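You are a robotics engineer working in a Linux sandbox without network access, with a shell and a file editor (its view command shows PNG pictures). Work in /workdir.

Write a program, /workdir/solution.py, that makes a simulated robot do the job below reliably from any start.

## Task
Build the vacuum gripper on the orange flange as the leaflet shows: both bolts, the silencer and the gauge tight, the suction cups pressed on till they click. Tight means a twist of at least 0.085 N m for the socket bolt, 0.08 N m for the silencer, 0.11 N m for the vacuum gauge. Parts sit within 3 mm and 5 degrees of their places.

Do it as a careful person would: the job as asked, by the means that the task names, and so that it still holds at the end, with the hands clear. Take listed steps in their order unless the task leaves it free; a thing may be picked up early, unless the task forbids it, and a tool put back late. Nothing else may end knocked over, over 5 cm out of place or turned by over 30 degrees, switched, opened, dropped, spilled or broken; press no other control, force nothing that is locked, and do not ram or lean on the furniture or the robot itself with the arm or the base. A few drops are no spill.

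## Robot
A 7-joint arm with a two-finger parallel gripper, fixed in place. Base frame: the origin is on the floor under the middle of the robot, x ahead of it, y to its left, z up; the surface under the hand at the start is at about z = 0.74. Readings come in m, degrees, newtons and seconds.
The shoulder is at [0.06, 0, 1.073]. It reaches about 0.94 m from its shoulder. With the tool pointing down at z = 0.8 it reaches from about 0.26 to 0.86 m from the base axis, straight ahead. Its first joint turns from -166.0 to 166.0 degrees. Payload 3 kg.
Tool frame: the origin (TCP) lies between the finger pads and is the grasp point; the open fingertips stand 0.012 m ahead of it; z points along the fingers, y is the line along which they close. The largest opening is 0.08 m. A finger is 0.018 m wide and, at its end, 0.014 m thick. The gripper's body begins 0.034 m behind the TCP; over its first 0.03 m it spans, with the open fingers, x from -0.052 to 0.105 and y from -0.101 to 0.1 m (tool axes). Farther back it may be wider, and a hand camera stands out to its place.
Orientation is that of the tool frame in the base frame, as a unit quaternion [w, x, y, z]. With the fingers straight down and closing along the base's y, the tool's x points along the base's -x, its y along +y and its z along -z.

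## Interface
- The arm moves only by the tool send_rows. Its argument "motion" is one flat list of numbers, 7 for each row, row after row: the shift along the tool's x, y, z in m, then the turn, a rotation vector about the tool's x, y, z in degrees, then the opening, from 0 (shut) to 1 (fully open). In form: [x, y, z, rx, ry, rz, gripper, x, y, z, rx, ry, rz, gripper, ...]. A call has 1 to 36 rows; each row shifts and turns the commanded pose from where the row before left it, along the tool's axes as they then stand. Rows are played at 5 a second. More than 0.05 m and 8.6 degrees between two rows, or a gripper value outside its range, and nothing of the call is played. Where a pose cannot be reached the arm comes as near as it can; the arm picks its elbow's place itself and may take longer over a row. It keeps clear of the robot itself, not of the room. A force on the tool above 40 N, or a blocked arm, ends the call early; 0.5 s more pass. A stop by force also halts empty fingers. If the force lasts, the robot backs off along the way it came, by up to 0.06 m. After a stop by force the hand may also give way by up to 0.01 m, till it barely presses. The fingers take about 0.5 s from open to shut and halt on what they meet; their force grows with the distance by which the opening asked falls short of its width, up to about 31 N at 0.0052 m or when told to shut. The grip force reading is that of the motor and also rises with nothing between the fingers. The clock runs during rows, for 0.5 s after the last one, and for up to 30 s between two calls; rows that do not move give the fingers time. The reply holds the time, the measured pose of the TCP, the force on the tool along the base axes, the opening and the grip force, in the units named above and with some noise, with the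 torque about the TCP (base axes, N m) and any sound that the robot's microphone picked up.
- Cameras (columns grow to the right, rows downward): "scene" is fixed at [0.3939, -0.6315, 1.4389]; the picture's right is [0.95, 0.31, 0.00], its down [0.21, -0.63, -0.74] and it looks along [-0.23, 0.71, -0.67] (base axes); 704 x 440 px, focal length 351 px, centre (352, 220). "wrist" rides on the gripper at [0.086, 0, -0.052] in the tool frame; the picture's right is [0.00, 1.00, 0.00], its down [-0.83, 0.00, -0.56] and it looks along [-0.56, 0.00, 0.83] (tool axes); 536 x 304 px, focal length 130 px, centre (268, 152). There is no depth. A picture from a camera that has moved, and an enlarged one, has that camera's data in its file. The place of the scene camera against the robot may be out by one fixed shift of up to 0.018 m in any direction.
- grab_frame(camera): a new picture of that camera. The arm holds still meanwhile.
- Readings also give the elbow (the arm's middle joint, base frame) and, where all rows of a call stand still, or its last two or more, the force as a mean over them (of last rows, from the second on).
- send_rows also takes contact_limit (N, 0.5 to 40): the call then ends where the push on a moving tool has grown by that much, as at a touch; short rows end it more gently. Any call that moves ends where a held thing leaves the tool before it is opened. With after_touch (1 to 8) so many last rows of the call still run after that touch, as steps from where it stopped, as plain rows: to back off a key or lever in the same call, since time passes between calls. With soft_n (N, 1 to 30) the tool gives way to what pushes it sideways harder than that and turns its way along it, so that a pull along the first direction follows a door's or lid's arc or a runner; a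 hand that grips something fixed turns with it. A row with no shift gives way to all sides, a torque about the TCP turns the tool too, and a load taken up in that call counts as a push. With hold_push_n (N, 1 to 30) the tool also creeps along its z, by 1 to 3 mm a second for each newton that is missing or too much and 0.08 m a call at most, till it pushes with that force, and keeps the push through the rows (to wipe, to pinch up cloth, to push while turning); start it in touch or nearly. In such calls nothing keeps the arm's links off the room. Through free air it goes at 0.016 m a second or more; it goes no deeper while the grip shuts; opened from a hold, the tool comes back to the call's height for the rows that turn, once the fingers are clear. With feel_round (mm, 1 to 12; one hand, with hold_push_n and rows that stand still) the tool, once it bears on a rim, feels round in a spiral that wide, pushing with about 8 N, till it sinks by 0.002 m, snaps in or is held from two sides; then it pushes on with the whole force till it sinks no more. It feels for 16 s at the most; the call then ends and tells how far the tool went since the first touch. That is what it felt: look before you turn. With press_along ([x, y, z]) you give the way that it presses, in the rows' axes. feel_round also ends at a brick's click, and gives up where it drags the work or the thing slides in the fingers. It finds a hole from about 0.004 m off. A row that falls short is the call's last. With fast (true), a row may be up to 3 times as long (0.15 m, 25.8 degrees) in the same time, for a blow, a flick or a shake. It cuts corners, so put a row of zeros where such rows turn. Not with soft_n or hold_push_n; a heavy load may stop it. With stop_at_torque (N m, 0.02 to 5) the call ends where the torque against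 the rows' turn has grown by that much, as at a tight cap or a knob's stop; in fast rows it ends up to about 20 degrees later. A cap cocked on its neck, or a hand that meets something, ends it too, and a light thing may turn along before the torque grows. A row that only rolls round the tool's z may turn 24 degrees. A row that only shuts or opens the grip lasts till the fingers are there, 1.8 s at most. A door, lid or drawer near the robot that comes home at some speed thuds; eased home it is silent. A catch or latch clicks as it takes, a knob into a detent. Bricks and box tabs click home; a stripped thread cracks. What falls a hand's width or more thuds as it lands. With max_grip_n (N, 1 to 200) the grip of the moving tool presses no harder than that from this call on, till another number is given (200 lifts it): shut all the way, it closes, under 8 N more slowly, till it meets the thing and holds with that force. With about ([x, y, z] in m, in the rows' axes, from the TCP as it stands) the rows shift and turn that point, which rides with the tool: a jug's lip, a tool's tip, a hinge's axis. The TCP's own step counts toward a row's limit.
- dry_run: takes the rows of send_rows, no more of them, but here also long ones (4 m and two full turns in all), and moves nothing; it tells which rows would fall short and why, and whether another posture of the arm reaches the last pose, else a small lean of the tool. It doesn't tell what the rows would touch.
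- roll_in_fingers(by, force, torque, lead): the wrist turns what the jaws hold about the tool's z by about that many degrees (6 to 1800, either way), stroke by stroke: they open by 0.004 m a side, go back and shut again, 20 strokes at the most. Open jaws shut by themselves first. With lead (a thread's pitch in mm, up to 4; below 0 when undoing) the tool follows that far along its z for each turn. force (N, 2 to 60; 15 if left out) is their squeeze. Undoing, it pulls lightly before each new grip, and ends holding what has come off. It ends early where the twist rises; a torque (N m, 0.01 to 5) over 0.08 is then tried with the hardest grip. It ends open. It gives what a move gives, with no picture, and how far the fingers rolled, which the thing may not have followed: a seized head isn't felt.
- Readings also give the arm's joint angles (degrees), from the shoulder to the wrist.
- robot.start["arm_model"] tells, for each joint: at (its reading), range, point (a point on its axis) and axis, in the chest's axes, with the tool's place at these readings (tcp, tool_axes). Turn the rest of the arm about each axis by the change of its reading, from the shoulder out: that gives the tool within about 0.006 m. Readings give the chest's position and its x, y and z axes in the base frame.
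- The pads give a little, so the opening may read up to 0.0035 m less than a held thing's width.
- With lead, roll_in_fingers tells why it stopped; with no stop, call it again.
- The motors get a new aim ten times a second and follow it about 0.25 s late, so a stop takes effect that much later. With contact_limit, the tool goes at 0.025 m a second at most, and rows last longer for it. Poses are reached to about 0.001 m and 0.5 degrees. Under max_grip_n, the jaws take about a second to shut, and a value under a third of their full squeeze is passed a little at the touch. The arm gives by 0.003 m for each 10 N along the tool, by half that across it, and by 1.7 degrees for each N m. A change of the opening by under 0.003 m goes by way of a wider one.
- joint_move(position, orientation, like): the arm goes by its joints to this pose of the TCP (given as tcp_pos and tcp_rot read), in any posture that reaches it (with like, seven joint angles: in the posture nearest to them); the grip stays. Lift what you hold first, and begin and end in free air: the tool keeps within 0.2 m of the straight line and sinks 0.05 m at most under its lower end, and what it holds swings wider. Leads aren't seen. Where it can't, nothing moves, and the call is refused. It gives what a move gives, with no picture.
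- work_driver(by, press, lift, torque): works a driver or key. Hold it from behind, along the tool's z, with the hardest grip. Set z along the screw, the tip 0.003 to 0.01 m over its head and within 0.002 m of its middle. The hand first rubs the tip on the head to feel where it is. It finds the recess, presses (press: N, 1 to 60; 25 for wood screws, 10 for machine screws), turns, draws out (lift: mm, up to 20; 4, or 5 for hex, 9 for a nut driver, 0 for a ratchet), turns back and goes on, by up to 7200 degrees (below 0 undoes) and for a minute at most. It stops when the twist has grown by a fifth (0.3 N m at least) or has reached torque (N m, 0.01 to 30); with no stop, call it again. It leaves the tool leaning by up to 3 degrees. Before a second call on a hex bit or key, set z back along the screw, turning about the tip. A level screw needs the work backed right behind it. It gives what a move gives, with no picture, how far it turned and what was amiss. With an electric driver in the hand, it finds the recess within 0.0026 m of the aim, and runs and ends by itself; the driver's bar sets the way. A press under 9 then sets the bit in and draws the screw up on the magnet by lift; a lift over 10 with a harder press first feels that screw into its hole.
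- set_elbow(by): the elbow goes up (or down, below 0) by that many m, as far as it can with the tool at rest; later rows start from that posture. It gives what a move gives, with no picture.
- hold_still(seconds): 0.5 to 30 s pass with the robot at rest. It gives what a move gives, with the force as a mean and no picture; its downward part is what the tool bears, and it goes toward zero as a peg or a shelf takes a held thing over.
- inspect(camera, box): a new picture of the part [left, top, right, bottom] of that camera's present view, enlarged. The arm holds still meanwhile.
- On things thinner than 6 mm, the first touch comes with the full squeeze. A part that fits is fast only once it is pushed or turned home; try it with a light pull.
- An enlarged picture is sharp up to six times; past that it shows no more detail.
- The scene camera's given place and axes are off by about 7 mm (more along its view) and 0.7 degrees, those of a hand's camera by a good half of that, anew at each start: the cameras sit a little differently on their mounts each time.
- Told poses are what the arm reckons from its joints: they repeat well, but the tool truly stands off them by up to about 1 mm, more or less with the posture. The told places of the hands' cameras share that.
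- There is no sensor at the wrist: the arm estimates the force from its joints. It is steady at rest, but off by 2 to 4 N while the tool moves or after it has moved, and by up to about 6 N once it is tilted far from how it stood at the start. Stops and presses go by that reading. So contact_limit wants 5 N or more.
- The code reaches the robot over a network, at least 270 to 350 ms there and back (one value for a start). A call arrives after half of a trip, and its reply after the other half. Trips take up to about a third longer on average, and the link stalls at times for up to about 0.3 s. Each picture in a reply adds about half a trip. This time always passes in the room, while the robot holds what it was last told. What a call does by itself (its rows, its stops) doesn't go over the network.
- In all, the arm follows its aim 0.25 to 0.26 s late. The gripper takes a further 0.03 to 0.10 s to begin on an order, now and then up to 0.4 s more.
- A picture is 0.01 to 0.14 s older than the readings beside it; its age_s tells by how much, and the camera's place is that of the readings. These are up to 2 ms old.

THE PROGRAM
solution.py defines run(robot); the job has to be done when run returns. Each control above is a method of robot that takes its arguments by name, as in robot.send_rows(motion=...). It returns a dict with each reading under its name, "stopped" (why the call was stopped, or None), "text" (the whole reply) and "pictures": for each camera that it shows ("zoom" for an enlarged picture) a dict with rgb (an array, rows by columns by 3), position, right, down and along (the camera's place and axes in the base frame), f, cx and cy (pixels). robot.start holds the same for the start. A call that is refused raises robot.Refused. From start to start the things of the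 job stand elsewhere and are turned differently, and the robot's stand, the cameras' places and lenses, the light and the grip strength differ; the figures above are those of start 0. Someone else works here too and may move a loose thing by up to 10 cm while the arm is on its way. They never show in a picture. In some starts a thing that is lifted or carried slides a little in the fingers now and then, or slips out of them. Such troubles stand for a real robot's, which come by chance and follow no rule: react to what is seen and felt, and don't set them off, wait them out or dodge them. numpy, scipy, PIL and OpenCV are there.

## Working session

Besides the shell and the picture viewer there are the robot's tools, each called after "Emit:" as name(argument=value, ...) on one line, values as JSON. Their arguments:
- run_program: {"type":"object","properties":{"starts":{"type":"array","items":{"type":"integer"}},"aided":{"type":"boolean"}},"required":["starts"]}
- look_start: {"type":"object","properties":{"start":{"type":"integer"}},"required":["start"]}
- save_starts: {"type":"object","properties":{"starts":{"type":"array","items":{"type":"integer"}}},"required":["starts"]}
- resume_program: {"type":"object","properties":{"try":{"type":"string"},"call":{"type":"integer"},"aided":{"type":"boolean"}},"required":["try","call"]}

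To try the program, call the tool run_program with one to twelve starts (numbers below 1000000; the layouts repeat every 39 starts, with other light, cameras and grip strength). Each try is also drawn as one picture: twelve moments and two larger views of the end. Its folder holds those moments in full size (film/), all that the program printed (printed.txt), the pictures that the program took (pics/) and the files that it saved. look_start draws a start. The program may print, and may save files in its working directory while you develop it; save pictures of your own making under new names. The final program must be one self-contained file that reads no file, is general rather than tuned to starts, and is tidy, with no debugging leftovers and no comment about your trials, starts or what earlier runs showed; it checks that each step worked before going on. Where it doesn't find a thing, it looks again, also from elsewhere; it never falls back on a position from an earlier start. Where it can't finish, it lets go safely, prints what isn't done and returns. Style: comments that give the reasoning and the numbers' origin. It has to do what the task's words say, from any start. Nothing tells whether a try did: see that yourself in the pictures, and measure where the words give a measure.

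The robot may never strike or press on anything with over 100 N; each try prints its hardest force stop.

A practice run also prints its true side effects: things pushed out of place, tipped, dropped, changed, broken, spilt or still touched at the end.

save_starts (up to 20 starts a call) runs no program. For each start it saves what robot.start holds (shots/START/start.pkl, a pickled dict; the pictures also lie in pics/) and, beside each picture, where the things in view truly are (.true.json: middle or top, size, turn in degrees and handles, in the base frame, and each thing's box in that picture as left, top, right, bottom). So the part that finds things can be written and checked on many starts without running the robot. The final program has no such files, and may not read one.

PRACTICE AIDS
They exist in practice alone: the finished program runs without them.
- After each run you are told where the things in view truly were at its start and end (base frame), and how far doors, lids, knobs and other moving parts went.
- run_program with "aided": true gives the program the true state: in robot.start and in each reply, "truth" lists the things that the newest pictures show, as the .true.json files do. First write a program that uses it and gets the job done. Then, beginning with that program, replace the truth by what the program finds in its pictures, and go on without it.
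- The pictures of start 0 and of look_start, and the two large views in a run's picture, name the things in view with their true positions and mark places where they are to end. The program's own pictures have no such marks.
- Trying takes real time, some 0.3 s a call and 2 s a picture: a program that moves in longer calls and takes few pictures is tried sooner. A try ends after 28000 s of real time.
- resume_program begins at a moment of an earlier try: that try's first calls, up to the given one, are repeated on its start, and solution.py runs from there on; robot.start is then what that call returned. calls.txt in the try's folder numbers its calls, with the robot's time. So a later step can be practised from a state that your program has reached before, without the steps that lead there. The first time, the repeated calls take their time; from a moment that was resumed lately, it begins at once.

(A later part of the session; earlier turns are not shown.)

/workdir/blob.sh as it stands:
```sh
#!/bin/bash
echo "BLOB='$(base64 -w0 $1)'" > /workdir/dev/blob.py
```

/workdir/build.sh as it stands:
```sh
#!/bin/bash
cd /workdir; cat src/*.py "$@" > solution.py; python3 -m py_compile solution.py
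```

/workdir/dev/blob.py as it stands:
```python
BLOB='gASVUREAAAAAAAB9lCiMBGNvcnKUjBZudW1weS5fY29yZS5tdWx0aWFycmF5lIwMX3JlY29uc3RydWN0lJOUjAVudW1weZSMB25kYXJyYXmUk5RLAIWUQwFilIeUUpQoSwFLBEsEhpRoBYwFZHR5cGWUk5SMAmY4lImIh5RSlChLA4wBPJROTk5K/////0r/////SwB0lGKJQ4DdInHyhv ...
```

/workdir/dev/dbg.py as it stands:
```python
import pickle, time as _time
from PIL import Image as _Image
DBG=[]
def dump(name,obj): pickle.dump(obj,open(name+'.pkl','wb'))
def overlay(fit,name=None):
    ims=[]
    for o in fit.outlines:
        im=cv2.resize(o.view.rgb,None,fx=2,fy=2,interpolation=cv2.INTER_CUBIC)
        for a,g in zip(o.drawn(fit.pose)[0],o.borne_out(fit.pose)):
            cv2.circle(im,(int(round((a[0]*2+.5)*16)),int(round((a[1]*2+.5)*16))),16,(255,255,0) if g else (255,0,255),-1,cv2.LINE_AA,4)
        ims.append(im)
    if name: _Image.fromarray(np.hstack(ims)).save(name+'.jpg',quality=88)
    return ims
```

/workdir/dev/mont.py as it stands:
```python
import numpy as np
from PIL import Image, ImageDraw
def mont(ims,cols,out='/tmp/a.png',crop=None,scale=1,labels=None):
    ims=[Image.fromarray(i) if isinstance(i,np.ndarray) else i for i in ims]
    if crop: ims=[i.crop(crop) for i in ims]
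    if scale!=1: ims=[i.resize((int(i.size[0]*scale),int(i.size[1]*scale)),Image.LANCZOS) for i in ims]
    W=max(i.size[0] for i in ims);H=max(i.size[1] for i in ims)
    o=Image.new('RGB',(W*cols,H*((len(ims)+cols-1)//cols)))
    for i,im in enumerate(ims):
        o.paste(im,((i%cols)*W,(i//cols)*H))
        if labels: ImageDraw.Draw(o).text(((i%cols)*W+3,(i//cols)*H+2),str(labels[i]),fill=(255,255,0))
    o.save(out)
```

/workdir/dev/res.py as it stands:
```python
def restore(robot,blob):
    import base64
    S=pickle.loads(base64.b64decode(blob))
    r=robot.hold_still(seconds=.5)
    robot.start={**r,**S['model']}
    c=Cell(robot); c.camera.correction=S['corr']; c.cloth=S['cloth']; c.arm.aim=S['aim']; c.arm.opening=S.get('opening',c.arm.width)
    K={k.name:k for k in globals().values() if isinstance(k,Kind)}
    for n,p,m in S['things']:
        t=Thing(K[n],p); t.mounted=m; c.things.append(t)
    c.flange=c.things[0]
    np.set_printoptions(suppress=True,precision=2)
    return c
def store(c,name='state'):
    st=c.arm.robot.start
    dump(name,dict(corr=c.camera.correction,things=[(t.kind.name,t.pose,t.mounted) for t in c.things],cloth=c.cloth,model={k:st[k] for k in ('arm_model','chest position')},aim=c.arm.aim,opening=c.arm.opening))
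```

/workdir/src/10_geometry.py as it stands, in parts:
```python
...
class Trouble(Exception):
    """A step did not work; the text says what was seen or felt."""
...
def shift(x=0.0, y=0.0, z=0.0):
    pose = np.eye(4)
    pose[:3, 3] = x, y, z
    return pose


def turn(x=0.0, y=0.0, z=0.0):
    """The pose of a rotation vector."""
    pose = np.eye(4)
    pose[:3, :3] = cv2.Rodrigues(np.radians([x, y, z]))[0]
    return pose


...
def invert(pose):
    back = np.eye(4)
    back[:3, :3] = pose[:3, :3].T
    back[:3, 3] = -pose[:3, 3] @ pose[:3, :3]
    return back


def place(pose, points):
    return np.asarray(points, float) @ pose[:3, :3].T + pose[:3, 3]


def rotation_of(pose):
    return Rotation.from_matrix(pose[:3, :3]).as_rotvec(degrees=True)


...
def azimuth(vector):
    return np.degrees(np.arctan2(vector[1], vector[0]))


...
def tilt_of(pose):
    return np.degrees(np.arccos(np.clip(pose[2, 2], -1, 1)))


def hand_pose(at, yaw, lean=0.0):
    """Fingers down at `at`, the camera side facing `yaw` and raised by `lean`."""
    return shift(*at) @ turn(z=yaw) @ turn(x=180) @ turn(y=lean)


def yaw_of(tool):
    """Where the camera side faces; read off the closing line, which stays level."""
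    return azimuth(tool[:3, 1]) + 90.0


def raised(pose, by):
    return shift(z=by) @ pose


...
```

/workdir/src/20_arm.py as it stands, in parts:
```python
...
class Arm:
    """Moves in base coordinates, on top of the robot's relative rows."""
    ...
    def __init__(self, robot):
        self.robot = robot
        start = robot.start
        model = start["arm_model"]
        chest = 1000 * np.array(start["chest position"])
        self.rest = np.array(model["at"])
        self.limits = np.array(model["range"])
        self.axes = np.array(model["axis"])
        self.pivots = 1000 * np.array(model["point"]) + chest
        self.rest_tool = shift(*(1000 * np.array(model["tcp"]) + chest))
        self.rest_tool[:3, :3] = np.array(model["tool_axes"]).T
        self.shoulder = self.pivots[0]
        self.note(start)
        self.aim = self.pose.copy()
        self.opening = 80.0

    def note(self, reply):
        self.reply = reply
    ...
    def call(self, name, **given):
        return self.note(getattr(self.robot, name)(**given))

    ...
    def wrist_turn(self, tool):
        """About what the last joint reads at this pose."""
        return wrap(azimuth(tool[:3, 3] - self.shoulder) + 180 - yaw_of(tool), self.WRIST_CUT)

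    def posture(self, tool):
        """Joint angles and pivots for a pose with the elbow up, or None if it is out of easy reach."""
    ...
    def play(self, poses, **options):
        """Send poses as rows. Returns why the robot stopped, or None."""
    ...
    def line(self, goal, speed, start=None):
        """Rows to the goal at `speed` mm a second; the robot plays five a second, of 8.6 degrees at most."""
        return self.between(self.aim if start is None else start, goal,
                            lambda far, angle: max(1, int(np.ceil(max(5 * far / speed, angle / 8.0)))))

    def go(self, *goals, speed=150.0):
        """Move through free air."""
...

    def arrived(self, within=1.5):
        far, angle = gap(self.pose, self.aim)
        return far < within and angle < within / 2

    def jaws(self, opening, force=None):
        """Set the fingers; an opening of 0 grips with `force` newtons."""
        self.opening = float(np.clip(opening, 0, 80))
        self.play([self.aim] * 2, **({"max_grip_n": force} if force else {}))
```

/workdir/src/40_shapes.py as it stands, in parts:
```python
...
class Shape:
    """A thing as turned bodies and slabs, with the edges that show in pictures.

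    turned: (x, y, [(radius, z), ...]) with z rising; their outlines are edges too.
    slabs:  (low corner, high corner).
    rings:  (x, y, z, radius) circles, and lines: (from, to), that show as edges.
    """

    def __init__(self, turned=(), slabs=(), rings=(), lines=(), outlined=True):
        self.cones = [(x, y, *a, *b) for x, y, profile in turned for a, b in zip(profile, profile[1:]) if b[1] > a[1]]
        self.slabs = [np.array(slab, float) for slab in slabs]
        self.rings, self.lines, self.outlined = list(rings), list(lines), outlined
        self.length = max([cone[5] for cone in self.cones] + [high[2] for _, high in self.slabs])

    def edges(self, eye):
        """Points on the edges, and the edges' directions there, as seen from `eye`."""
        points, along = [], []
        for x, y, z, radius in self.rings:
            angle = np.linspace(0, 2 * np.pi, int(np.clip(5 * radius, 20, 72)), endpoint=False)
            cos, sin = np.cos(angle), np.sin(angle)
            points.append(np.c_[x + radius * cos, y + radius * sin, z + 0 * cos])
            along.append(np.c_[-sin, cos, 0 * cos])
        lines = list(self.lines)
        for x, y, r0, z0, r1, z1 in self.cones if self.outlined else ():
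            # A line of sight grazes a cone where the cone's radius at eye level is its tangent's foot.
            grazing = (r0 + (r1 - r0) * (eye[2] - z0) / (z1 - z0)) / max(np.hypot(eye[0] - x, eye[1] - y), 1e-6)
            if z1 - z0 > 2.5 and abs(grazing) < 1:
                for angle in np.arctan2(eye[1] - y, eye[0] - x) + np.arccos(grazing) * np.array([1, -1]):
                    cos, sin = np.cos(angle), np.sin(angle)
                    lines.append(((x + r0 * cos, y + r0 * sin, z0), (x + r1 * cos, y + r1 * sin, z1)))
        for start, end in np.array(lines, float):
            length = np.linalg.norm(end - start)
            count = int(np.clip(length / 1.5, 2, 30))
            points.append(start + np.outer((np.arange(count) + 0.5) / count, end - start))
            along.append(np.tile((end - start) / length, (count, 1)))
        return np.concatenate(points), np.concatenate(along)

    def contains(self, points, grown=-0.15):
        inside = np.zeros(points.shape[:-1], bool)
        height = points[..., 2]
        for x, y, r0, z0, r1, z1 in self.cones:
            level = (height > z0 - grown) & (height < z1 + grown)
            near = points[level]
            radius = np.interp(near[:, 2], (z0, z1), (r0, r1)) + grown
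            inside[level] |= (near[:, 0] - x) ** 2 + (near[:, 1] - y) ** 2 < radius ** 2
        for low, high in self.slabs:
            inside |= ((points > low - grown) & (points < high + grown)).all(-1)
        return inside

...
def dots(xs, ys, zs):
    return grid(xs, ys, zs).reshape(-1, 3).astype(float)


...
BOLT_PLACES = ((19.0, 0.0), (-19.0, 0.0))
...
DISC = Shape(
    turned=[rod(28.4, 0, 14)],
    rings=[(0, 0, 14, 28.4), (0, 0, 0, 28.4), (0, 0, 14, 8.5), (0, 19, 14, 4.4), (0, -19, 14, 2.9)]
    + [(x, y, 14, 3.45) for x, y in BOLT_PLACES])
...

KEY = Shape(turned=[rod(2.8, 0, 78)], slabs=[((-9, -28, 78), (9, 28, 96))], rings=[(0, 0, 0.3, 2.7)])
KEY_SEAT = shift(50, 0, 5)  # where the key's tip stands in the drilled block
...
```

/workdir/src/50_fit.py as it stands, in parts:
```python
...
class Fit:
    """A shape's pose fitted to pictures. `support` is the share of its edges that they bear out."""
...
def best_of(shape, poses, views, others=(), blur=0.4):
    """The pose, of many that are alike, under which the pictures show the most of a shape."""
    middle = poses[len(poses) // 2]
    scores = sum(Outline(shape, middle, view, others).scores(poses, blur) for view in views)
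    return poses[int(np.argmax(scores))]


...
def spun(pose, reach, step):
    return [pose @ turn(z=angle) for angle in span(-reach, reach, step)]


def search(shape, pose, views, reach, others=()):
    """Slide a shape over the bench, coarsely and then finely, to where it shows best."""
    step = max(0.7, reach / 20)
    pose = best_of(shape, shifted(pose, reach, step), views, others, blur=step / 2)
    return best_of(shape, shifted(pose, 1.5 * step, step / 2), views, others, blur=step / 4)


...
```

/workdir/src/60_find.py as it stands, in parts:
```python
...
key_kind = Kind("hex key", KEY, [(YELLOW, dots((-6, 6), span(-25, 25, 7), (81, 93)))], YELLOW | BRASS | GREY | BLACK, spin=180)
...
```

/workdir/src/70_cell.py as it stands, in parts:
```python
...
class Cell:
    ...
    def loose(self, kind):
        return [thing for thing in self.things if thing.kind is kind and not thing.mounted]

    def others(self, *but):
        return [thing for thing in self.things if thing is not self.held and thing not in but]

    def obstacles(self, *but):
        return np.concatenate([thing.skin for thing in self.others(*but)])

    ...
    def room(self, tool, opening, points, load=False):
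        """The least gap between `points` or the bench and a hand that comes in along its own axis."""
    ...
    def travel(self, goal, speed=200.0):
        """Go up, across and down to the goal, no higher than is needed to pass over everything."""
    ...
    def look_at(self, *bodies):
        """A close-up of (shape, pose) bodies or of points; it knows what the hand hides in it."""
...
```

Emit:
resume_program(try="012_start0", call=77)

```text
start 0: the program ran to its end; ended at 173 s after 45 calls; force stops 0; side effects: none; picture: runs/013_start0/film.png
truly, at the start (base frame, m): adapter disc middle [0.29, 0.414, 0.747], turned 4.0 degrees; gripper plate middle [0.203, 0.615, 0.764], turned -175.0 degrees; ejector cartridge middle [0.406, 0.361, 0.758], turned 82.0 degrees; silencer middle [0.651, 0.285, 0.753], turned -34.0 degrees; vacuum gauge middle [0.484, 0.599, 0.753], turned -88.0 degrees; suction cup middle [0.587, 0.46, 0.753], turned -172.0 degrees; suction cup middle [0.373, 0.295, 0.753], turned 32.0 degrees; suction cup middle [0.534, 0.501, 0.753], turned 110.0 degrees; suction cup middle [0.675, 0.241, 0.753], turned -49.0 degrees; gauge stand middle [0.403, 0.601, 0.745], turned -45.0 degrees; hex key middle [0.618, 0.332, 0.793], turned -41.0 degrees; peg board middle [0.541, 0.279, 0.747], turned -45.0 degrees; drilled block middle [0.58, 0.365, 0.751], turned -41.0 degrees
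truly, at the end (base frame, m): adapter disc middle [0.438, 0.46, 0.797], turned -45.0 degrees; gripper plate middle [0.438, 0.46, 0.828], turned -45.0 degrees; ejector cartridge middle [0.406, 0.361, 0.758], turned 82.0 degrees; socket bolt middle [0.502, 0.542, 0.756], turned 160.0 degrees; socket bolt middle [0.428, 0.322, 0.756], turned 7.0 degrees; silencer middle [0.651, 0.285, 0.753], turned -34.0 degrees; vacuum gauge middle [0.484, 0.599, 0.753], turned -88.0 degrees; suction cup middle [0.587, 0.46, 0.753], turned -172.0 degrees; suction cup middle [0.373, 0.295, 0.753], turned 32.0 degrees; suction cup middle [0.534, 0.501, 0.753], turned 110.0 degrees; suction cup middle [0.675, 0.241, 0.753], turned -49.0 degrees; gauge stand middle [0.403, 0.601, 0.745], turned -45.0 degrees; hex key middle [0.618, 0.332, 0.793], turned -41.0 degrees; drilled block middle [0.58, 0.365, 0.751], turned -41.0 degrees; peg board middle [0.541, 0.279, 0.747], turned -45.0 degrees; leaflet middle [0.645, 0.67, 0.873], turned -47.0 degrees
-0.39] [-0.34  0.02  0.24] [ 0.4 -1.6  0.9]
hold2        [ 0.12  0.98 -0.39] [-0.34  0.02  0.24] [-0.23 -1.02  0.98]
down10slow   [ 0.17  0.76 -0.29] [-0.22  0.13  0.24] [2.  0.8 1.1]
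down10lim    [ 0.25  0.83 -0.39] [-0.22  0.13  0.24] [-1.6  0.9  0.9]
hold1        [ 0.31  0.75 -0.39] [-0.34  0.02  0.24] [-1.65  0.8   1.24]
arrive       [ 0.23  0.69 -0.29] [-0.46  0.02  0.15] [ 1.  -0.3 -1. ]
hold         [ 0.3   0.61 -0.29] [-0.23  0.01  0.31] [ 0.13 -0.1  -0.1 ]
hold         [ 0.3   0.61 -0.29] [-0.23  0.01  0.31] [-0.44  0.19 -0.21]
hold         [ 0.3   0.61 -0.29] [-0.23  0.01  0.31] [-0.5   0.11 -0.41]
down30       [ 0.22  1.33 -0.49] [-0.23  0.01  0.31] [0.6 1.2 1.1]
hold2        [ 0.21  1.19 -0.39] [-0.23  0.01  0.31] [0.29 0.74 2.38]
down10slow   [-0.02  0.99 -0.99] [-0.23  0.01  0.31] [ 0.6  1.5 -1.3]
down10lim    [ 0.03  0.78 -0.89] [-0.23  0.01  0.31] [-0.3 -0.9  2.2]
hold1        [ 0.17  0.76 -0.59] [-0.23  0.01  0.31] [-0.08 -0.4   1.83]
t0.3         [ 0.17  0.76 -0.59] [-0.23  0.01  0.31] [-0.1 -1.3  1.2]
t0.6         [ 0.17  0.76 -0.59] [-0.23  0.01  0.31] [-0.1 -0.9  1.6]
t1           [ 0.75  1.63 -0.49] [-0.23  0.01  0.31] [0.7 0.4 0.6]
t1.5         [ 0.67  1.57 -0.49] [-0.23  0.01  0.31] [0.5 0.  0.4]
t2           [ 0.18  3.11 -0.49] [-0.23  0.01  0.31] [-0.4  0.2  0.4]
t1.5         [-0.29  1.94 -0.59] [-0.23  0.01  0.31] [-0.7 -0.2 -0.1]
t1           [ 0.66  1.43 -0.49] [-0.23  0.01  0.31] [ 0.  -0.1 -0.3]
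t0.5         [ 0.59  1.5  -0.39] [-0.23  0.01  0.31] [ 0.4  0.3 -0.8]
t0           [ 0.    0.5  -0.49] [-0.23  0.01  0.31] [-0.1  0.9 -1.4]
t-0.5        [ 0.    0.5  -0.49] [-0.23  0.01  0.31] [-0.1  0.5 -1. ]
t-1          [ 0.44 -0.83 -0.79] [-0.23  0.01  0.31] [ 0.6  0.7 -2.3]
r0.3         [ 0.74  0.07 -0.69] [-0.23  0.01  0.31] [ 0.  -0.5 -2.1]
r0.6         [ 0.74  0.07 -0.69] [-0.23  0.01  0.31] [ 0.   0.  -1.8]
r1           [ 0.74  0.07 -0.69] [-0.23  0.01  0.31] [-0.3 -0.2 -2. ]
r1.5         [ 2.23 -0.   -0.19] [-0.23  0.01  0.31] [ 0.3 -1.2 -0.4]
r2           [ 2.15 -0.06 -0.09] [-0.23  0.01  0.31] [ 0.6 -0.5  0.2]
r1.5         [ 2.15 -0.06 -0.09] [-0.23  0.01  0.31] [ 0.3 -0.1 -0.2]
r1           [ 2.15 -0.06 -0.09] [-0.23  0.01  0.31] [ 0.5 -0.3 -0.1]
r0.5         [ 1.09  0.75 -0.19] [-0.23  0.01  0.31] [ 0.2  0.  -0.3]
r0           [ 0.72 -0.21 -0.09] [-0.23  0.01  0.31] [-1.7  0.1 -0.5]
r-0.5        [-0.36  0.46 -0.19] [-0.23  0.01  0.31] [-1.5 -0.1 -0.3]
r-1          [-0.29  0.38 -0.29] [-0.23  0.01  0.31] [-1.2  0.1 -0.8]
```

```bash
cd /workdir
python3 - <<'E'
s=open('src/20_arm.py').read()
s=s.replace('''        self.opening = 80.0
''','''        self.opening = 80.0
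        self.bias = np.zeros(3)  # what the last fine approach had to add to its aim
''')
s=s.replace('''    def arrived(self''','''    def home_in(self, goal, point=(0, 0, 0), within=0.35):
        """Come down so that `point` of the tool really stands where the goal has it.

        Friction leaves the joints up to 1.5 mm off their aim, and tiny moves stick. The miss stays
        the same during a descent, so it is read off and the descent is repeated with it allowed for.
        """
        for attempt in range(5):
            if attempt:
                self.bias -= miss
                self.go(raised(shift(*self.bias) @ goal, 7), speed=35)
            self.go(shift(*self.bias) @ goal, speed=20)
            miss = place(self.pose, point) - place(goal, point)
            if np.hypot(*miss[:2]) < within + 0.08 * attempt:
                break

    def lower(self, goal, force, speed=12.0):
        """Go on to the goal, or until something pushes back with `force`. Returns how much is left."""
        self.play(self.line(shift(*self.bias) @ goal, speed), contact_limit=force)
        return self.pose[2, 3] - goal[2, 3]

    def arrived(self''')
s=s.replace("def arrived(self, within=1.5):","def arrived(self, within=2.0):")
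open('src/20_arm.py','w').write(s)
E
cat > src/80_hand.py <<'E'
# ---------------------------------------------------------------- picking up and putting down

class Moved(Trouble):
    """A thing is not where it was seen."""


class Grasp:
    """Where the fingers take a kind: its width there, the opening on the way, and the TCP in its frame."""

    def __init__(self, width, opening, height, aside=0.0):
        self.width, self.opening, self.height, self.aside = width, opening, height, aside

    def tool(self, pose, yaw, lean):
        return hand_pose(place(pose, (0, 0, self.height)), yaw, lean) @ shift(x=self.aside)


# The fingertips stand 12 mm ahead of the TCP.
GRASPS = {
    disc_kind: Grasp(57, 70, 15),
    plate_kind: Grasp(20, 32, 25),  # by the boss, with the tips above the dowels; it is too wide for the fingers
    bolt_kind: Grasp(10, 20, 34, aside=3.5),  # by the head, off the pads' middle so that they pass the boss
    key_kind: Grasp(18, 36, 87),
    cartridge_kind: Grasp(12, 22, 39),
    silencer_kind: Grasp(26, 36, 24),
    gauge_kind: Grasp(29, 39, 28),
    cup_kind: Grasp(30, 40, 23),
}


class Handler(Cell):

    def near(self, thing, point):
        return [other.body for other in self.others(thing)
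                if other.kind is not leaflet_kind and np.linalg.norm(other.middle - point) < 200]

    def choose(self, tools, opening, points, enough=6.0):
        """Of (cost, key, tool pose), the key that has room and is in reach at the least cost."""
        rated = [(cost - min(self.room(tool, opening, points), enough), key, tool) for cost, key, tool in tools]
        for _, key, tool in sorted(rated, key=lambda entry: entry[0]):
            if self.room(tool, opening, points) > 1.0 and self.arm.posture(tool) and self.arm.posture(raised(tool, 70)):
                return key
        return None

    def strain(self, tool):
        """A small cost that keeps the wrist near the middle of its range."""
        return abs(self.arm.wrist_turn(tool) + 45) / 200

    def plan_grasp(self, thing):
        grasp = GRASPS[thing.kind]
        yaws = azimuth(thing.pose[:, 0]) + np.array([90, -90]) if thing.kind.spin else np.arange(0, 360, 10)
        points = self.obstacles()
        for lean in (0, 10, 20, 30):
            tools = [(yaw, grasp.tool(thing.pose, yaw, lean)) for yaw in yaws]
            yaw = self.choose([(self.strain(tool), yaw, tool) for yaw, tool in tools], grasp.opening, points, 4.5)
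            if yaw is not None:
                return yaw, lean
        raise Trouble(f"the hand cannot get at the {thing.kind.name}")

    def spin_of(self, kind):
        return 3 * (kind.spin > 0 or kind is disc_kind)

    def first_look(self, thing):
        kind = thing.kind
        view = self.look_at(thing.body)
        near = self.near(thing, thing.middle)
        poses = [search(kind.shape, thing.pose, [view], 6, near)]
        if kind is disc_kind:
            # Its four holes differ only in size, so each of four ways round is tried.
            pose = best_of(DISC, spun(poses[0], 45, 1.5), [view])
            poses = [pose @ turn(z=angle) for angle in (0, 90, 180, 270)]
        fit = max((Fit(kind.shape, pose, [view], (2, 2, 0.7, 0, 0, self.spin_of(kind)), near) for pose in poses),
                  key=lambda fit: fit.support)
        if fit.support < 0.4:
            raise Moved(f"the {kind.name} is not where it was")
        thing.pose = fit.pose
        return view

    def pick(self, thing):
        arm, kind, grasp = self.arm, thing.kind, GRASPS[thing.kind]
        yaw, lean = self.plan_grasp(thing)
        arm.opening = grasp.opening
        self.travel(raised(grasp.tool(thing.pose, yaw, lean), 60))
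        views = [self.first_look(thing)]
        arm.bias = np.zeros(3)
        arm.go(raised(grasp.tool(thing.pose, yaw, lean), 22), speed=80)
        arm.bias = (arm.aim - arm.pose)[:3, 3] * [1, 1, 0]
        arm.home_in(grasp.tool(thing.pose, yaw, lean), within=0.6)
        # Two looks along the way down give the height as well.
        views.append(self.look_at(thing.body))
        fit = Fit(kind.shape, thing.pose, views, (2, 2, 2, 0, 0, self.spin_of(kind)), self.near(thing, thing.middle))
        thing.pose = fit.pose
        grip = invert(views[1].tool) @ thing.pose
        grip[1, 3] = 0  # the fingers centre it
        arm.jaws(0, 200)
        self.held, self.grip = thing, grip
        arm.go(raised(arm.aim, 30), speed=60)
        self.check_grip()

    def check_grip(self):
        kind = self.held.kind
        view = self.look_at((kind.shape, self.arm.pose @ self.grip))
        fit = Fit(kind.shape, view.tool @ self.grip, [view], (0.3, 1, 1, 1, 3, self.spin_of(kind)), about=invert(self.grip))
        self.grip = invert(view.tool) @ fit.pose

    def bring(self, base, seat, entry, opening):
        """Bring the held part to 3 mm over the place where it enters `base`; `entry` is that place's height
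        over the `seat`. Returns the tool's pose with the part at its seat."""
        arm, kind = self.arm, self.held.kind

        def tool(yaw):
            pose = base.pose @ seat
            if yaw is not None:
                pose = pose @ turn(z=yaw - yaw_of(pose @ invert(self.grip)))
            return pose @ invert(self.grip)

        yaw = None
        if not self.spin_of(kind):
            yaw = self.choose([(self.strain(tool(yaw)), yaw, tool(yaw)) for yaw in np.arange(0, 360, 5)], opening, self.obstacles())
            if yaw is None:
                raise Trouble(f"the hand has no room to put the {kind.name} in")
        self.travel(raised(tool(yaw), entry + 55))
        views = []
        for height in (55, 14):
            if views:
                arm.go(raised(tool(yaw), entry + height), speed=60)
            self.check_grip()
            views.append(self.look_at(base.body))
            views[-1].screens.append((kind.shape, views[-1].tool @ self.grip))
            base.pose = Fit(base.kind.shape, base.pose, views, (1, 1, 0.5 * len(views), 0, 0, 0.3), self.near(base, base.middle)).pose
        arm.bias = (arm.aim - arm.pose)[:3, 3] * [1, 1, 0]
        arm.home_in(raised(tool(yaw), entry + 3), self.grip[:3, 3])
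        return tool(yaw)

    def let_go(self, opening):
        arm, thing = self.arm, self.held
        thing.pose = arm.pose @ self.grip
        arm.jaws(opening)
        self.held = None
        return thing
E
cat > dev/x1.py <<'E'
import inspect as _inspect, os as _os
np.set_printoptions(suppress=True,precision=2,linewidth=200)
N=[0]; QUIET=[False]; _LOG=open('log.txt','w',buffering=1)
def log(*a): print(*a,file=_LOG)
_fit0=Fit.__init__
def _fit(self,shape,*a,**k):
    _fit0(self,shape,*a,**k)
    fr=_inspect.currentframe().f_back
    names=[]
    while fr and len(names)<3: names.append(fr.f_code.co_name); fr=fr.f_back
    if any(n in('settle','calibrate','find_flange') for n in names): return
    tag=[n for n in names if not n.startswith('<')][0]
    nm=[k for k,v in globals().items() if v is shape]
    N[0]+=1; overlay(self,f'o{N[0]:03d}_{tag}'); log(f' o{N[0]}',tag,*nm[:1],f'{self.support:.2f}',self.change.round(2))
Fit.__init__=_fit
CALLS=[0]
def txt(r):
    L=[l for l in r['text'].split('\n') if not l.startswith(('joint angles','elbow','chest','t:','tcp_rot','truth'))]
    log('    ','; '.join(L)[:600])
_call0=Arm.call
def _call(self,name,**k):
    r=_call0(self,name,**k)
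    extra={a:b for a,b in k.items() if a!='motion'}
    keys=set(r)-{'t','tcp_pos','tcp_rot','wrist_force','moment','width','grasp_force','joint angles','elbow','chest position','chest axes','stopped','text','pictures','mean force','truth'}
    if name not in('send_rows','hold_still') or (extra and 'max_grip_n' not in extra) or r['stopped'] or keys:
        log(f"  t={r['t']}",name,extra,keys or ''); txt(r)
    return r
Arm.call=_call
_h0=Arm.home_in
def _h(self,goal,point=(0,0,0),within=.35):
    t=self.reply['t']; _h0(self,goal,point,within); log('  home_in',(place(self.pose,point)-place(goal,point)).round(2),'bias',self.bias.round(2),f"{self.reply['t']-t:.1f}s")
Arm.home_in=_h
def snap(c,t,spread=(.5,.5,3,1,1,0)):
    v=c.look_at(t.body)
    f=Fit(t.kind.shape,t.pose,[v],spread,c.near(t,t.middle)); return f
def shot(c,name,*bodies):
    _Image.fromarray(c.look_at(*bodies).rgb).save(name+'.jpg')
E
sed -i 's/c=Cell(robot)/c=Handler(robot)/' dev/res.py
cat > dev/r2.py <<'E'
def run(robot):
    c=restore(robot,BLOB); arm=c.arm
    P=[t for t in c.things if t.kind is plate_kind][0]
    for b,(x,y) in zip(c.loose(bolt_kind),BOLT_PLACES):
        c.pick(b); log('width',arm.width,c.grip[:3,3])
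        T=c.bring(P,shift(x,y,-14),20,18)
        log('left',arm.lower(raised(T,-3),8))
        c.let_go(18).mounted=True
        arm.go(raised(arm.aim,50),speed=60)
        log('bolt in plate',(invert(P.pose)@snap(c,b).pose)[:3,3])
    store(c)
E
./build.sh dev/dbg.py dev/x1.py dev/res.py dev/blob.py dev/r2.py
```

```text
(no output)
```

Emit:
resume_program(try="012_start0", call=77)

```text
start 0: the program ran to its end; ended at 172 s after 45 calls; force stops 0; side effects: none; picture: runs/014_start0/film.png
truly, at the start (base frame, m): adapter disc middle [0.29, 0.414, 0.747], turned 4.0 degrees; gripper plate middle [0.203, 0.615, 0.764], turned -175.0 degrees; ejector cartridge middle [0.406, 0.361, 0.758], turned 82.0 degrees; silencer middle [0.651, 0.285, 0.753], turned -34.0 degrees; vacuum gauge middle [0.484, 0.599, 0.753], turned -88.0 degrees; suction cup middle [0.587, 0.46, 0.753], turned -172.0 degrees; suction cup middle [0.373, 0.295, 0.753], turned 32.0 degrees; suction cup middle [0.534, 0.501, 0.753], turned 110.0 degrees; suction cup middle [0.675, 0.241, 0.753], turned -49.0 degrees; gauge stand middle [0.403, 0.601, 0.745], turned -45.0 degrees; hex key middle [0.618, 0.332, 0.793], turned -41.0 degrees; peg board middle [0.541, 0.279, 0.747], turned -45.0 degrees; drilled block middle [0.58, 0.365, 0.751], turned -41.0 degrees
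truly, at the end (base frame, m): gripper plate middle [0.439, 0.46, 0.827], turned -45.0 degrees; ejector cartridge middle [0.406, 0.361, 0.758], turned 82.0 degrees; socket bolt middle [0.425, 0.473, 0.805], turned -108.0 degrees; silencer middle [0.651, 0.285, 0.753], turned -34.0 degrees; vacuum gauge middle [0.484, 0.599, 0.753], turned -88.0 degrees; suction cup middle [0.587, 0.46, 0.753], turned -172.0 degrees; suction cup middle [0.373, 0.295, 0.753], turned 32.0 degrees; suction cup middle [0.534, 0.501, 0.753], turned 110.0 degrees; suction cup middle [0.675, 0.241, 0.753], turned -49.0 degrees; gauge stand middle [0.403, 0.601, 0.745], turned -45.0 degrees; drilled block middle [0.58, 0.365, 0.751], turned -41.0 degrees; hex key middle [0.618, 0.332, 0.793], turned -41.0 degrees; peg board middle [0.541, 0.279, 0.747], turned -45.0 degrees; leaflet middle [0.645, 0.67, 0.873], turned -47.0 degrees
```

```bash
cd /workdir && cat > last.sh <<'E'
#!/bin/bash
ls -d /workdir/runs/* | sort | tail -1
E
cat > ov.py <<'E'
import sys,glob
sys.path.insert(0,'/workdir/dev')
from mont import mont
from PIL import Image
d=sys.argv[1] if '/' in sys.argv[1] else glob.glob(f'/workdir/runs/{sys.argv[1]}*')[0]
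ims=[];lab=[]
for a in sys.argv[2:]:
    f=(glob.glob(f'{d}/o{int(a):03d}_*') if a.isdigit() else glob.glob(f'{d}/{a}*'))[0]
    im=Image.open(f); 
    if im.size[0]>1072: im=im.crop((im.size[0]-1072,0,im.size[0],608))
    ims.append(im.resize((536,304),Image.LANCZOS)); lab.append(f.split('/')[-1])
mont(ims,3 if len(ims)>4 else 2,labels=lab)
E
chmod +x last.sh; cat $(./last.sh)/log.txt | cut -c1-420
```

```text
  t=113.7 send_rows {} {"joints allow a turn about the tool's z of"}
     tcp_pos: [0.5061, 0.5434, 0.8348]; wrist_force: [0.6, -0.1, -0.7]; moment: [-0.11, -0.12, 0.0]; width: 0.0198; grasp_force: 0.2; joints allow a turn about the tool's z of: [300.0, -80.0]
 o1 first_look BOLT 0.87 [-0.15  0.05 -0.35  0.    0.    0.  ]
  t=115.7 send_rows {} {"joints allow a turn about the tool's z of"}
     tcp_pos: [0.506, 0.5437, 0.7957]; wrist_force: [-0.2, -0.2, 0.8]; moment: [-0.02, -0.03, 0.11]; width: 0.0198; grasp_force: 0.0; joints allow a turn about the tool's z of: [300.0, -80.0]
  t=117.7 send_rows {} {"joints allow a turn about the tool's z of"}
     tcp_pos: [0.5061, 0.5424, 0.7738]; wrist_force: [0.7, 1.3, -0.3]; moment: [-0.36, 0.0, -0.03]; width: 0.0198; grasp_force: 0.1; joints allow a turn about the tool's z of: [300.0, -80.0]
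  home_in [ 0.06 -0.43  0.25] bias [ 0.04 -0.87 -0.  ] 2.0s
 o2 pick BOLT 0.78 [0.04 0.13 0.4  0.   0.   0.  ]
  t=119.6 send_rows {'max_grip_n': 200} {"joints allow a turn about the tool's z of"}
     tcp_pos: [0.5061, 0.5423, 0.7741]; wrist_force: [-0.2, 0.7, -0.6]; mean force: [-0.15, 1.02, -0.71]; moment: [-0.26, -0.1, -0.05]; width: 0.0088; grasp_force: 31.1; joints allow a turn about the tool's z of: [300.0, -80.0]
  t=121.0 send_rows {} {"joints allow a turn about the tool's z of"}
     tcp_pos: [0.5063, 0.5426, 0.804]; wrist_force: [2.5, 0.3, -0.9]; moment: [-0.12, 0.26, -0.11]; width: 0.0088; grasp_force: 30.3; joints allow a turn about the tool's z of: [300.0, -80.0]
 o3 check_grip BOLT 0.81 [ 0.   -0.1   0.37  0.74 -1.87  0.  ]
width 8.8 [-4.48 -0.54 34.02]
  t=125.6 send_rows {} {"joints allow a turn about the tool's z of"}
     tcp_pos: [0.4537, 0.4435, 0.899]; wrist_force: [-0.8, 1.7, -0.9]; moment: [-0.24, -0.09, -0.07]; width: 0.0088; grasp_force: 31.7; joints allow a turn about the tool's z of: [190.0, -180.0]
 o4 check_grip BOLT 0.84 [-0.01  0.1   0.26  0.2  -0.41  0.  ]
 o5 bring PLATE 0.85 [-0.29 -0.4   0.46  0.    0.   -0.12]
  t=128.2 send_rows {} {"joints allow a turn about the tool's z of"}
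     tcp_pos: [0.4532, 0.4434, 0.8584]; wrist_force: [0.1, 0.6, -1.7]; moment: [-0.17, -0.12, 0.0]; width: 0.0088; grasp_force: 30.8; joints allow a turn about the tool's z of: [220.0, -180.0]
 o6 check_grip BOLT 0.86 [-0.03  0.03 -0.02 -0.03  0.1   0.  ]
 o7 bring PLATE 0.84 [ 0.03 -0.03  0.13  0.    0.   -0.07]
  t=130.7 send_rows {} {"joints allow a turn about the tool's z of"}
     tcp_pos: [0.4545, 0.4425, 0.848]; wrist_force: [-0.3, -0.1, 1.5]; moment: [-0.08, -0.15, 0.01]; width: 0.0088; grasp_force: 31.0; joints allow a turn about the tool's z of: [220.0, -180.0]
  t=131.9 send_rows {} {"joints allow a turn about the tool's z of"}
     tcp_pos: [0.4532, 0.4425, 0.8556]; wrist_force: [-1.3, 0.0, 0.1]; moment: [-0.14, -0.24, -0.1]; width: 0.0088; grasp_force: 30.7; joints allow a turn about the tool's z of: [220.0, -180.0]
  t=133.1 send_rows {} {"joints allow a turn about the tool's z of"}
     tcp_pos: [0.4532, 0.442, 0.8485]; wrist_force: [-0.2, 0.6, 1.5]; moment: [-0.14, -0.1, -0.02]; width: 0.0088; grasp_force: 30.9; joints allow a turn about the tool's z of: [220.0, -180.0]
  t=134.1 send_rows {} {"joints allow a turn about the tool's z of"}
     tcp_pos: [0.4536, 0.4433, 0.8557]; wrist_force: [0.4, -0.8, 0.9]; moment: [-0.13, -0.07, -0.07]; width: 0.0088; grasp_force: 31.2; joints allow a turn about the tool's z of: [220.0, -180.0]
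  t=135.3 send_rows {} {"joints allow a turn about the tool's z of"}
     tcp_pos: [0.4533, 0.4429, 0.8477]; wrist_force: [-0.2, -0.5, 0.4]; moment: [-0.11, -0.16, -0.02]; width: 0.0088; grasp_force: 31.2; joints allow a turn about the tool's z of: [220.0, -180.0]
  home_in [-0.17  0.38 -0.48] bias [-0.32 -0.3  -0.15] 7.1s
  t=138.5 send_rows {'contact_limit': 8} {'stopped in row 11', "joints allow a turn about the tool's z of"}
     tcp_pos: [0.4539, 0.4426, 0.8233]; wrist_force: [-0.2, 1.3, 0.3]; moment: [-0.3, -0.14, -0.01]; width: 0.0088; grasp_force: 31.2; joints allow a turn about the tool's z of: [220.0, -180.0]; stopped in row 11: the force on the tool changed by as much as was asked; the commanded pose now lies on the row's line, as far along as the tool got
left 1.1341712225455467
  t=140.1 send_rows {} {"joints allow a turn about the tool's z of"}
     tcp_pos: [0.4538, 0.4427, 0.8234]; wrist_force: [0.2, 1.5, 0.1]; mean force: [-0.16, 1.53, 0.11]; moment: [-0.29, -0.05, 0.04]; width: 0.0178; grasp_force: 0.0; joints allow a turn about the tool's z of: [220.0, -180.0]
  t=141.9 send_rows {} {"joints allow a turn about the tool's z of"}
     tcp_pos: [0.453, 0.4428, 0.8732]; wrist_force: [-0.5, -0.8, -2.1]; moment: [0.0, -0.05, -0.03]; width: 0.0178; grasp_force: 0.1; joints allow a turn about the tool's z of: [220.0, -180.0]
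 o8 snap BOLT 0.69 [-0.06 -0.04 -0.07  0.12 -0.05  0.  ]
bolt in plate [ 19.16   0.44 -15.94]
  t=144.8 send_rows {} {"joints allow a turn about the tool's z of"}
     tcp_pos: [0.4273, 0.3186, 0.8349]; wrist_force: [-0.1, 0.2, 0.5]; moment: [-0.1, -0.05, -0.08]; width: 0.0198; grasp_force: 0.0; joints allow a turn about the tool's z of: [210.0, -200.0]
 o9 first_look BOLT 0.94 [-0.11  0.09 -0.26  0.    0.    0.  ]
  t=146.7 send_rows {} {"joints allow a turn about the tool's z of"}
     tcp_pos: [0.4273, 0.3195, 0.7962]; wrist_force: [-0.7, -0.8, -1.1]; moment: [0.01, -0.14, 0.03]; width: 0.0198; grasp_force: 0.1; joints allow a turn about the tool's z of: [210.0, -200.0]
  t=148.7 send_rows {} {"joints allow a turn about the tool's z of"}
     tcp_pos: [0.4281, 0.3187, 0.7741]; wrist_force: [-0.2, -1.2, 2.3]; moment: [-0.02, -0.08, 0.1]; width: 0.0198; grasp_force: 0.1; joints allow a turn about the tool's z of: [210.0, -200.0]
  home_in [-0.23 -0.11  0.38] bias [ 1.03 -0.69 -0.  ] 2.0s
 o10 pick BOLT 0.90 [0.03 0.1  0.03 0.   0.   0.  ]
  t=150.6 send_rows {'max_grip_n': 200} {"joints allow a turn about the tool's z of"}
     tcp_pos: [0.4283, 0.3188, 0.7742]; wrist_force: [-0.4, -0.4, 1.4]; mean force: [-0.5, -0.19, 1.67]; moment: [-0.05, -0.08, 0.03]; width: 0.0084; grasp_force: 31.1; joints allow a turn about the tool's z of: [210.0, -200.0]
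  t=152.0 send_rows {} {"joints allow a turn about the tool's z of"}
     tcp_pos: [0.4278, 0.3184, 0.8038]; wrist_force: [0.3, 0.2, 0.2]; moment: [-0.12, -0.02, -0.11]; width: 0.0084; grasp_force: 30.8; joints allow a turn about the tool's z of: [210.0, -200.0]
 o11 check_grip BOLT 0.88 [-0.02 -0.1   0.3  -0.16 -1.29  0.  ]
width 8.4 [-4.44 -0.   34.4 ]
  t=157.1 send_rows {} {"joints allow a turn about the tool's z of"}
     tcp_pos: [0.4216, 0.4755, 0.9001]; wrist_force: [0.1, 0.4, -2.2]; moment: [-0.05, 0.02, -0.09]; width: 0.0084; grasp_force: 31.1; joints allow a turn about the tool's z of: [40.0, -320.0]
 o12 check_grip BOLT 0.94 [-0.04 -0.03  0.01  0.    0.01  0.  ]
 o13 bring PLATE 0.81 [ 0.41  0.84 -0.1   0.    0.    0.27]
  t=159.7 send_rows {} {"joints allow a turn about the tool's z of"}
     tcp_pos: [0.4222, 0.4753, 0.8592]; wrist_force: [0.7, 1.0, 0.6]; moment: [-0.12, -0.04, 0.02]; width: 0.0084; grasp_force: 31.3; joints allow a turn about the tool's z of: [80.0, -320.0]
 o14 check_grip BOLT 0.90 [-0.04 -0.02  0.03 -0.04  0.07  0.  ]
 o15 bring PLATE 0.79 [ 0.12 -0.19  0.03  0.    0.    0.07]
  t=162.2 send_rows {} {"joints allow a turn about the tool's z of"}
     tcp_pos: [0.4233, 0.4732, 0.8478]; wrist_force: [-0.6, 0.5, -1.3]; moment: [-0.1, -0.05, -0.06]; width: 0.0084; grasp_force: 31.0; joints allow a turn about the tool's z of: [80.0, -320.0]
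  t=163.4 send_rows {} {"joints allow a turn about the tool's z of"}
     tcp_pos: [0.4227, 0.4742, 0.8557]; wrist_force: [-1.2, 0.7, 0.7]; moment: [-0.19, -0.08, -0.14]; width: 0.0084; grasp_force: 30.6; joints allow a turn about the tool's z of: [80.0, -320.0]
  t=164.6 send_rows {} {"joints allow a turn about the tool's z of"}
     tcp_pos: [0.4232, 0.4743, 0.8489]; wrist_force: [-0.8, -1.1, -0.1]; moment: [-0.01, -0.16, -0.08]; width: 0.0084; grasp_force: 31.0; joints allow a turn about the tool's z of: [80.0, -320.0]
  home_in [0.15 0.36 0.62] bias [ 0.49 -0.38  0.48] 4.9s
  t=167.8 send_rows {'contact_limit': 8} {'stopped in row 11', "joints allow a turn about the tool's z of"}
     tcp_pos: [0.4231, 0.4735, 0.823]; wrist_force: [-0.1, 0.4, -1.6]; moment: [-0.18, -0.14, -0.01]; width: 0.0084; grasp_force: 31.0; joints allow a turn about the tool's z of: [80.0, -320.0]; stopped in row 11: the force on the tool changed by as much as was asked; the commanded pose now lies on the row's line, as far along as the tool got
left 0.742755834896343
  t=169.2 send_rows {} {"joints allow a turn about the tool's z of"}
     tcp_pos: [0.4235, 0.4744, 0.8235]; wrist_force: [-0.2, 0.2, -0.1]; mean force: [0.02, 0.13, -0.76]; moment: [-0.19, -0.16, -0.03]; width: 0.0185; grasp_force: 0.1; joints allow a turn about the tool's z of: [80.0, -320.0]
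  t=171.0 send_rows {} {"joints allow a turn about the tool's z of"}
     tcp_pos: [0.4231, 0.474, 0.874]; wrist_force: [-1.8, 1.0, 0.0]; moment: [-0.25, -0.22, -0.17]; width: 0.0185; grasp_force: 0.0; joints allow a turn about the tool's z of: [80.0, -320.0]
 o16 snap BOLT 0.84 [-0.06  0.09 -0.52 -0.16 -0.11  0.  ]
bolt in plate [-18.54  -0.16 -16.79]
```

```bash
cd /workdir && python3 - <<'E'
s=open('dev/x1.py').read()
s=s.replace("'tcp_rot','truth'))]","'tcp_rot','truth','joints allow','stopped in row'))]").replace("'mean force','truth'}","'mean force','truth',\"joints allow a turn about the tool's z of\"}; keys={k for k in keys if not k.startswith('stopped in')}")
s=s.replace("""extra,keys or '');""","""extra,'STOP:'+r['stopped'][:60] if r['stopped'] else '');""")
open('dev/x1.py','w').write(s)
E
./blob.sh runs/014_start0/state.pkl; tail -1 runs/014_start0/calls.txt
cat > dev/r2.py <<'E'
def run(robot):
    c=restore(robot,BLOB); arm=c.arm
    P=[t for t in c.things if t.kind is plate_kind][0]
    k=c.loose(key_kind)[0]; home=k.pose.copy()
    c.pick(k); arm.go(raised(arm.aim,20)); c.check_grip(); log('width',arm.width,c.grip[:3,3],rotation_of(c.grip))
    key_kind.spin=0
    for x,y in BOLT_PLACES:
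        T=c.bring(P,shift(x,y,17),3,18)
        for i in range(3):
            r=arm.call('work_driver',by=3600,press=10,lift=5,torque=0.2); arm.aim=arm.pose.copy()
            log('tip in plate',place(invert(P.pose)@arm.pose@c.grip,(0,0,0)),tilt_of(arm.pose))
            break
        arm.go(raised(arm.aim,40),speed=40)
        shot(c,f'b{x}',P.body)
    store(c)
E
./build.sh dev/dbg.py dev/x1.py dev/res.py dev/blob.py dev/r2.py
```

```text
122 171.3 s inspect
```

Emit:
resume_program(try="014_start0", call=122)

```text
start 0: the program crashed; ended at 176 s after 3 calls; force stops 0; side effects: none; picture: runs/015_start0/film.png
truly, at the start (base frame, m): adapter disc middle [0.29, 0.414, 0.747], turned 4.0 degrees; gripper plate middle [0.203, 0.615, 0.764], turned -175.0 degrees; ejector cartridge middle [0.406, 0.361, 0.758], turned 82.0 degrees; silencer middle [0.651, 0.285, 0.753], turned -34.0 degrees; vacuum gauge middle [0.484, 0.599, 0.753], turned -88.0 degrees; suction cup middle [0.587, 0.46, 0.753], turned -172.0 degrees; suction cup middle [0.373, 0.295, 0.753], turned 32.0 degrees; suction cup middle [0.534, 0.501, 0.753], turned 110.0 degrees; suction cup middle [0.675, 0.241, 0.753], turned -49.0 degrees; gauge stand middle [0.403, 0.601, 0.745], turned -45.0 degrees; hex key middle [0.618, 0.332, 0.793], turned -41.0 degrees; peg board middle [0.541, 0.279, 0.747], turned -45.0 degrees; drilled block middle [0.58, 0.365, 0.751], turned -41.0 degrees
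truly, at the end (base frame, m): gripper plate middle [0.439, 0.46, 0.827], turned -45.0 degrees; ejector cartridge middle [0.406, 0.361, 0.758], turned 82.0 degrees; socket bolt middle [0.452, 0.446, 0.805], turned 67.0 degrees; silencer middle [0.651, 0.285, 0.753], turned -34.0 degrees; vacuum gauge middle [0.484, 0.599, 0.753], turned -88.0 degrees; suction cup middle [0.587, 0.46, 0.753], turned -172.0 degrees; suction cup middle [0.373, 0.295, 0.753], turned 32.0 degrees; suction cup middle [0.534, 0.501, 0.753], turned 110.0 degrees; suction cup middle [0.675, 0.241, 0.753], turned -49.0 degrees; hex key middle [0.618, 0.332, 0.793], turned -41.0 degrees; drilled block middle [0.58, 0.365, 0.751], turned -41.0 degrees; peg board middle [0.541, 0.279, 0.747], turned -45.0 degrees; leaflet middle [0.645, 0.67, 0.873], turned -47.0 degrees; gauge stand middle [0.403, 0.601, 0.745], turned -45.0 degrees
Traceback (most recent call last):
  File "solution.py", line 1206, in run
    c.pick(k); arm.go(raised(arm.aim,20)); c.check_grip(); log('width',arm.width,c.grip[:3,3],rotation_of(c.grip))
    ~~~~~~^^^
  File "solution.py", line 1079, in pick
    views = [self.first_look(thing)]
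             ~~~~~~~~~~~~~~~^^^^^^^
  File "solution.py", line 1070, in first_look
    raise Moved(f"the {kind.name} is not where it was")
<run_path>.Moved: the hex key is not where it was
```

```bash
cd /workdir && cat $(./last.sh)/log.txt | cut -c1-700; python3 ov.py $(./last.sh) 1 2 4 5 7 b-19
```

```text
 o1 first_look KEY 0.05 [-0.12 -0.    0.    0.    0.    0.  ]Traceback (most recent call last):
  File "/workdir/ov.py", line 8, in <module>
    f=(glob.glob(f'{d}/o{int(a):03d}_*') if a.isdigit() else glob.glob(f'{d}/{a}*'))[0]
      ~~~~~~~~~~~~~~~~~~~~~~~~~~~~~~~~~~~~~~~~~~~~~~~~~~~~~~~~~~~~~~~~~~~~~~~~~~~~~~^^^
IndexError: list index out of range
```

View /tmp/a.png

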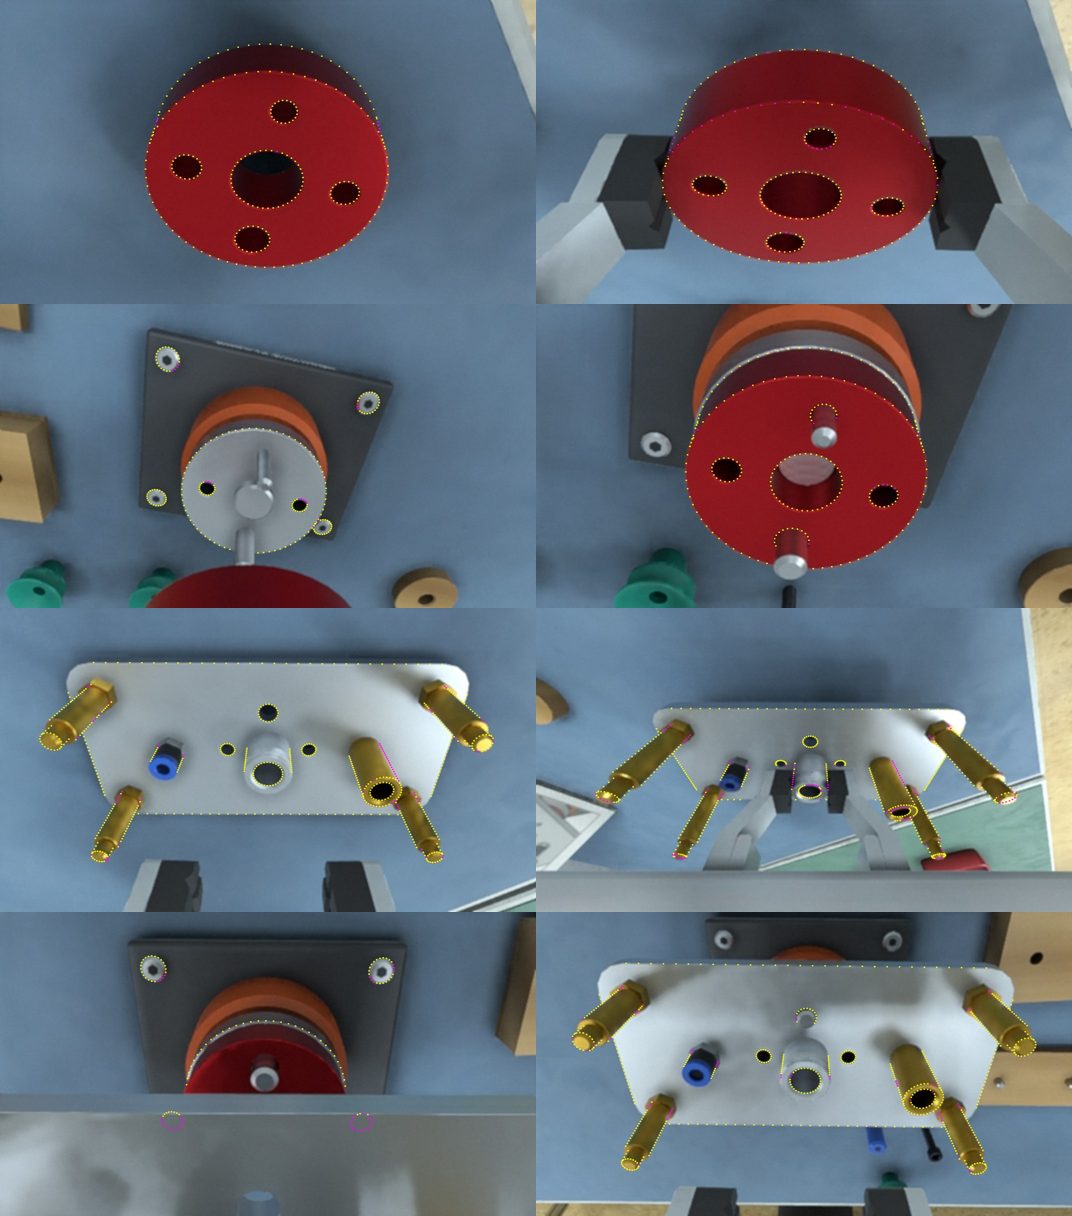

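```bash
cd /workdir && python3 - <<'E'
s=open('src/40_shapes.py').read()
s=s.replace('''    slabs:  (low corner, high corner).
''','''    slabs:  (low corner, high corner); with a `rounding`, their outlines are edges too.
''')
s=s.replace("lines=(), outlined=True):","lines=(), outlined=True, rounding=0.0):")
s=s.replace("self.rings, self.lines, self.outlined = list(rings), list(lines), outlined","self.rings, self.lines, self.outlined, self.rounding = list(rings), list(lines), outlined, rounding")
s=s.replace('''        for start, end in np.array(lines, float):''','''        for slab in self.slabs if self.rounding else ():
            # Each rounded edge is a rod along an edge of the slab's core.
            corners = dots(*(slab + [[self.rounding], [-self.rounding]]).T)
            for start, end in itertools.combinations(corners, 2):
                if (start != end).sum() == 1:
                    out = np.cross(end - start, eye - start)
                    out *= self.rounding / np.linalg.norm(out)
                    lines += [(start + out, end + out), (start - out, end - out)]
        for start, end in np.array(lines, float):''')
s=s.replace('''            inside |= ((points > low - grown) & (points < high + grown)).all(-1)
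''','''            beyond = np.maximum(low - points, points - high) + self.rounding
            if self.rounding:
                inside |= np.linalg.norm(np.maximum(beyond, 0), axis=-1) < self.rounding + grown
            else:
                inside |= (beyond < grown).all(-1)
''')
s=s.replace("rings=[(0, 0, 0.3, 2.7)])","rings=[(0, 0, 0.3, 2.7)], rounding=4.5)")
open('src/40_shapes.py','w').write(s)
E
./build.sh dev/dbg.py dev/x1.py dev/res.py dev/blob.py dev/r2.py; rm /tmp/a.png
```

```text
(no output)
```

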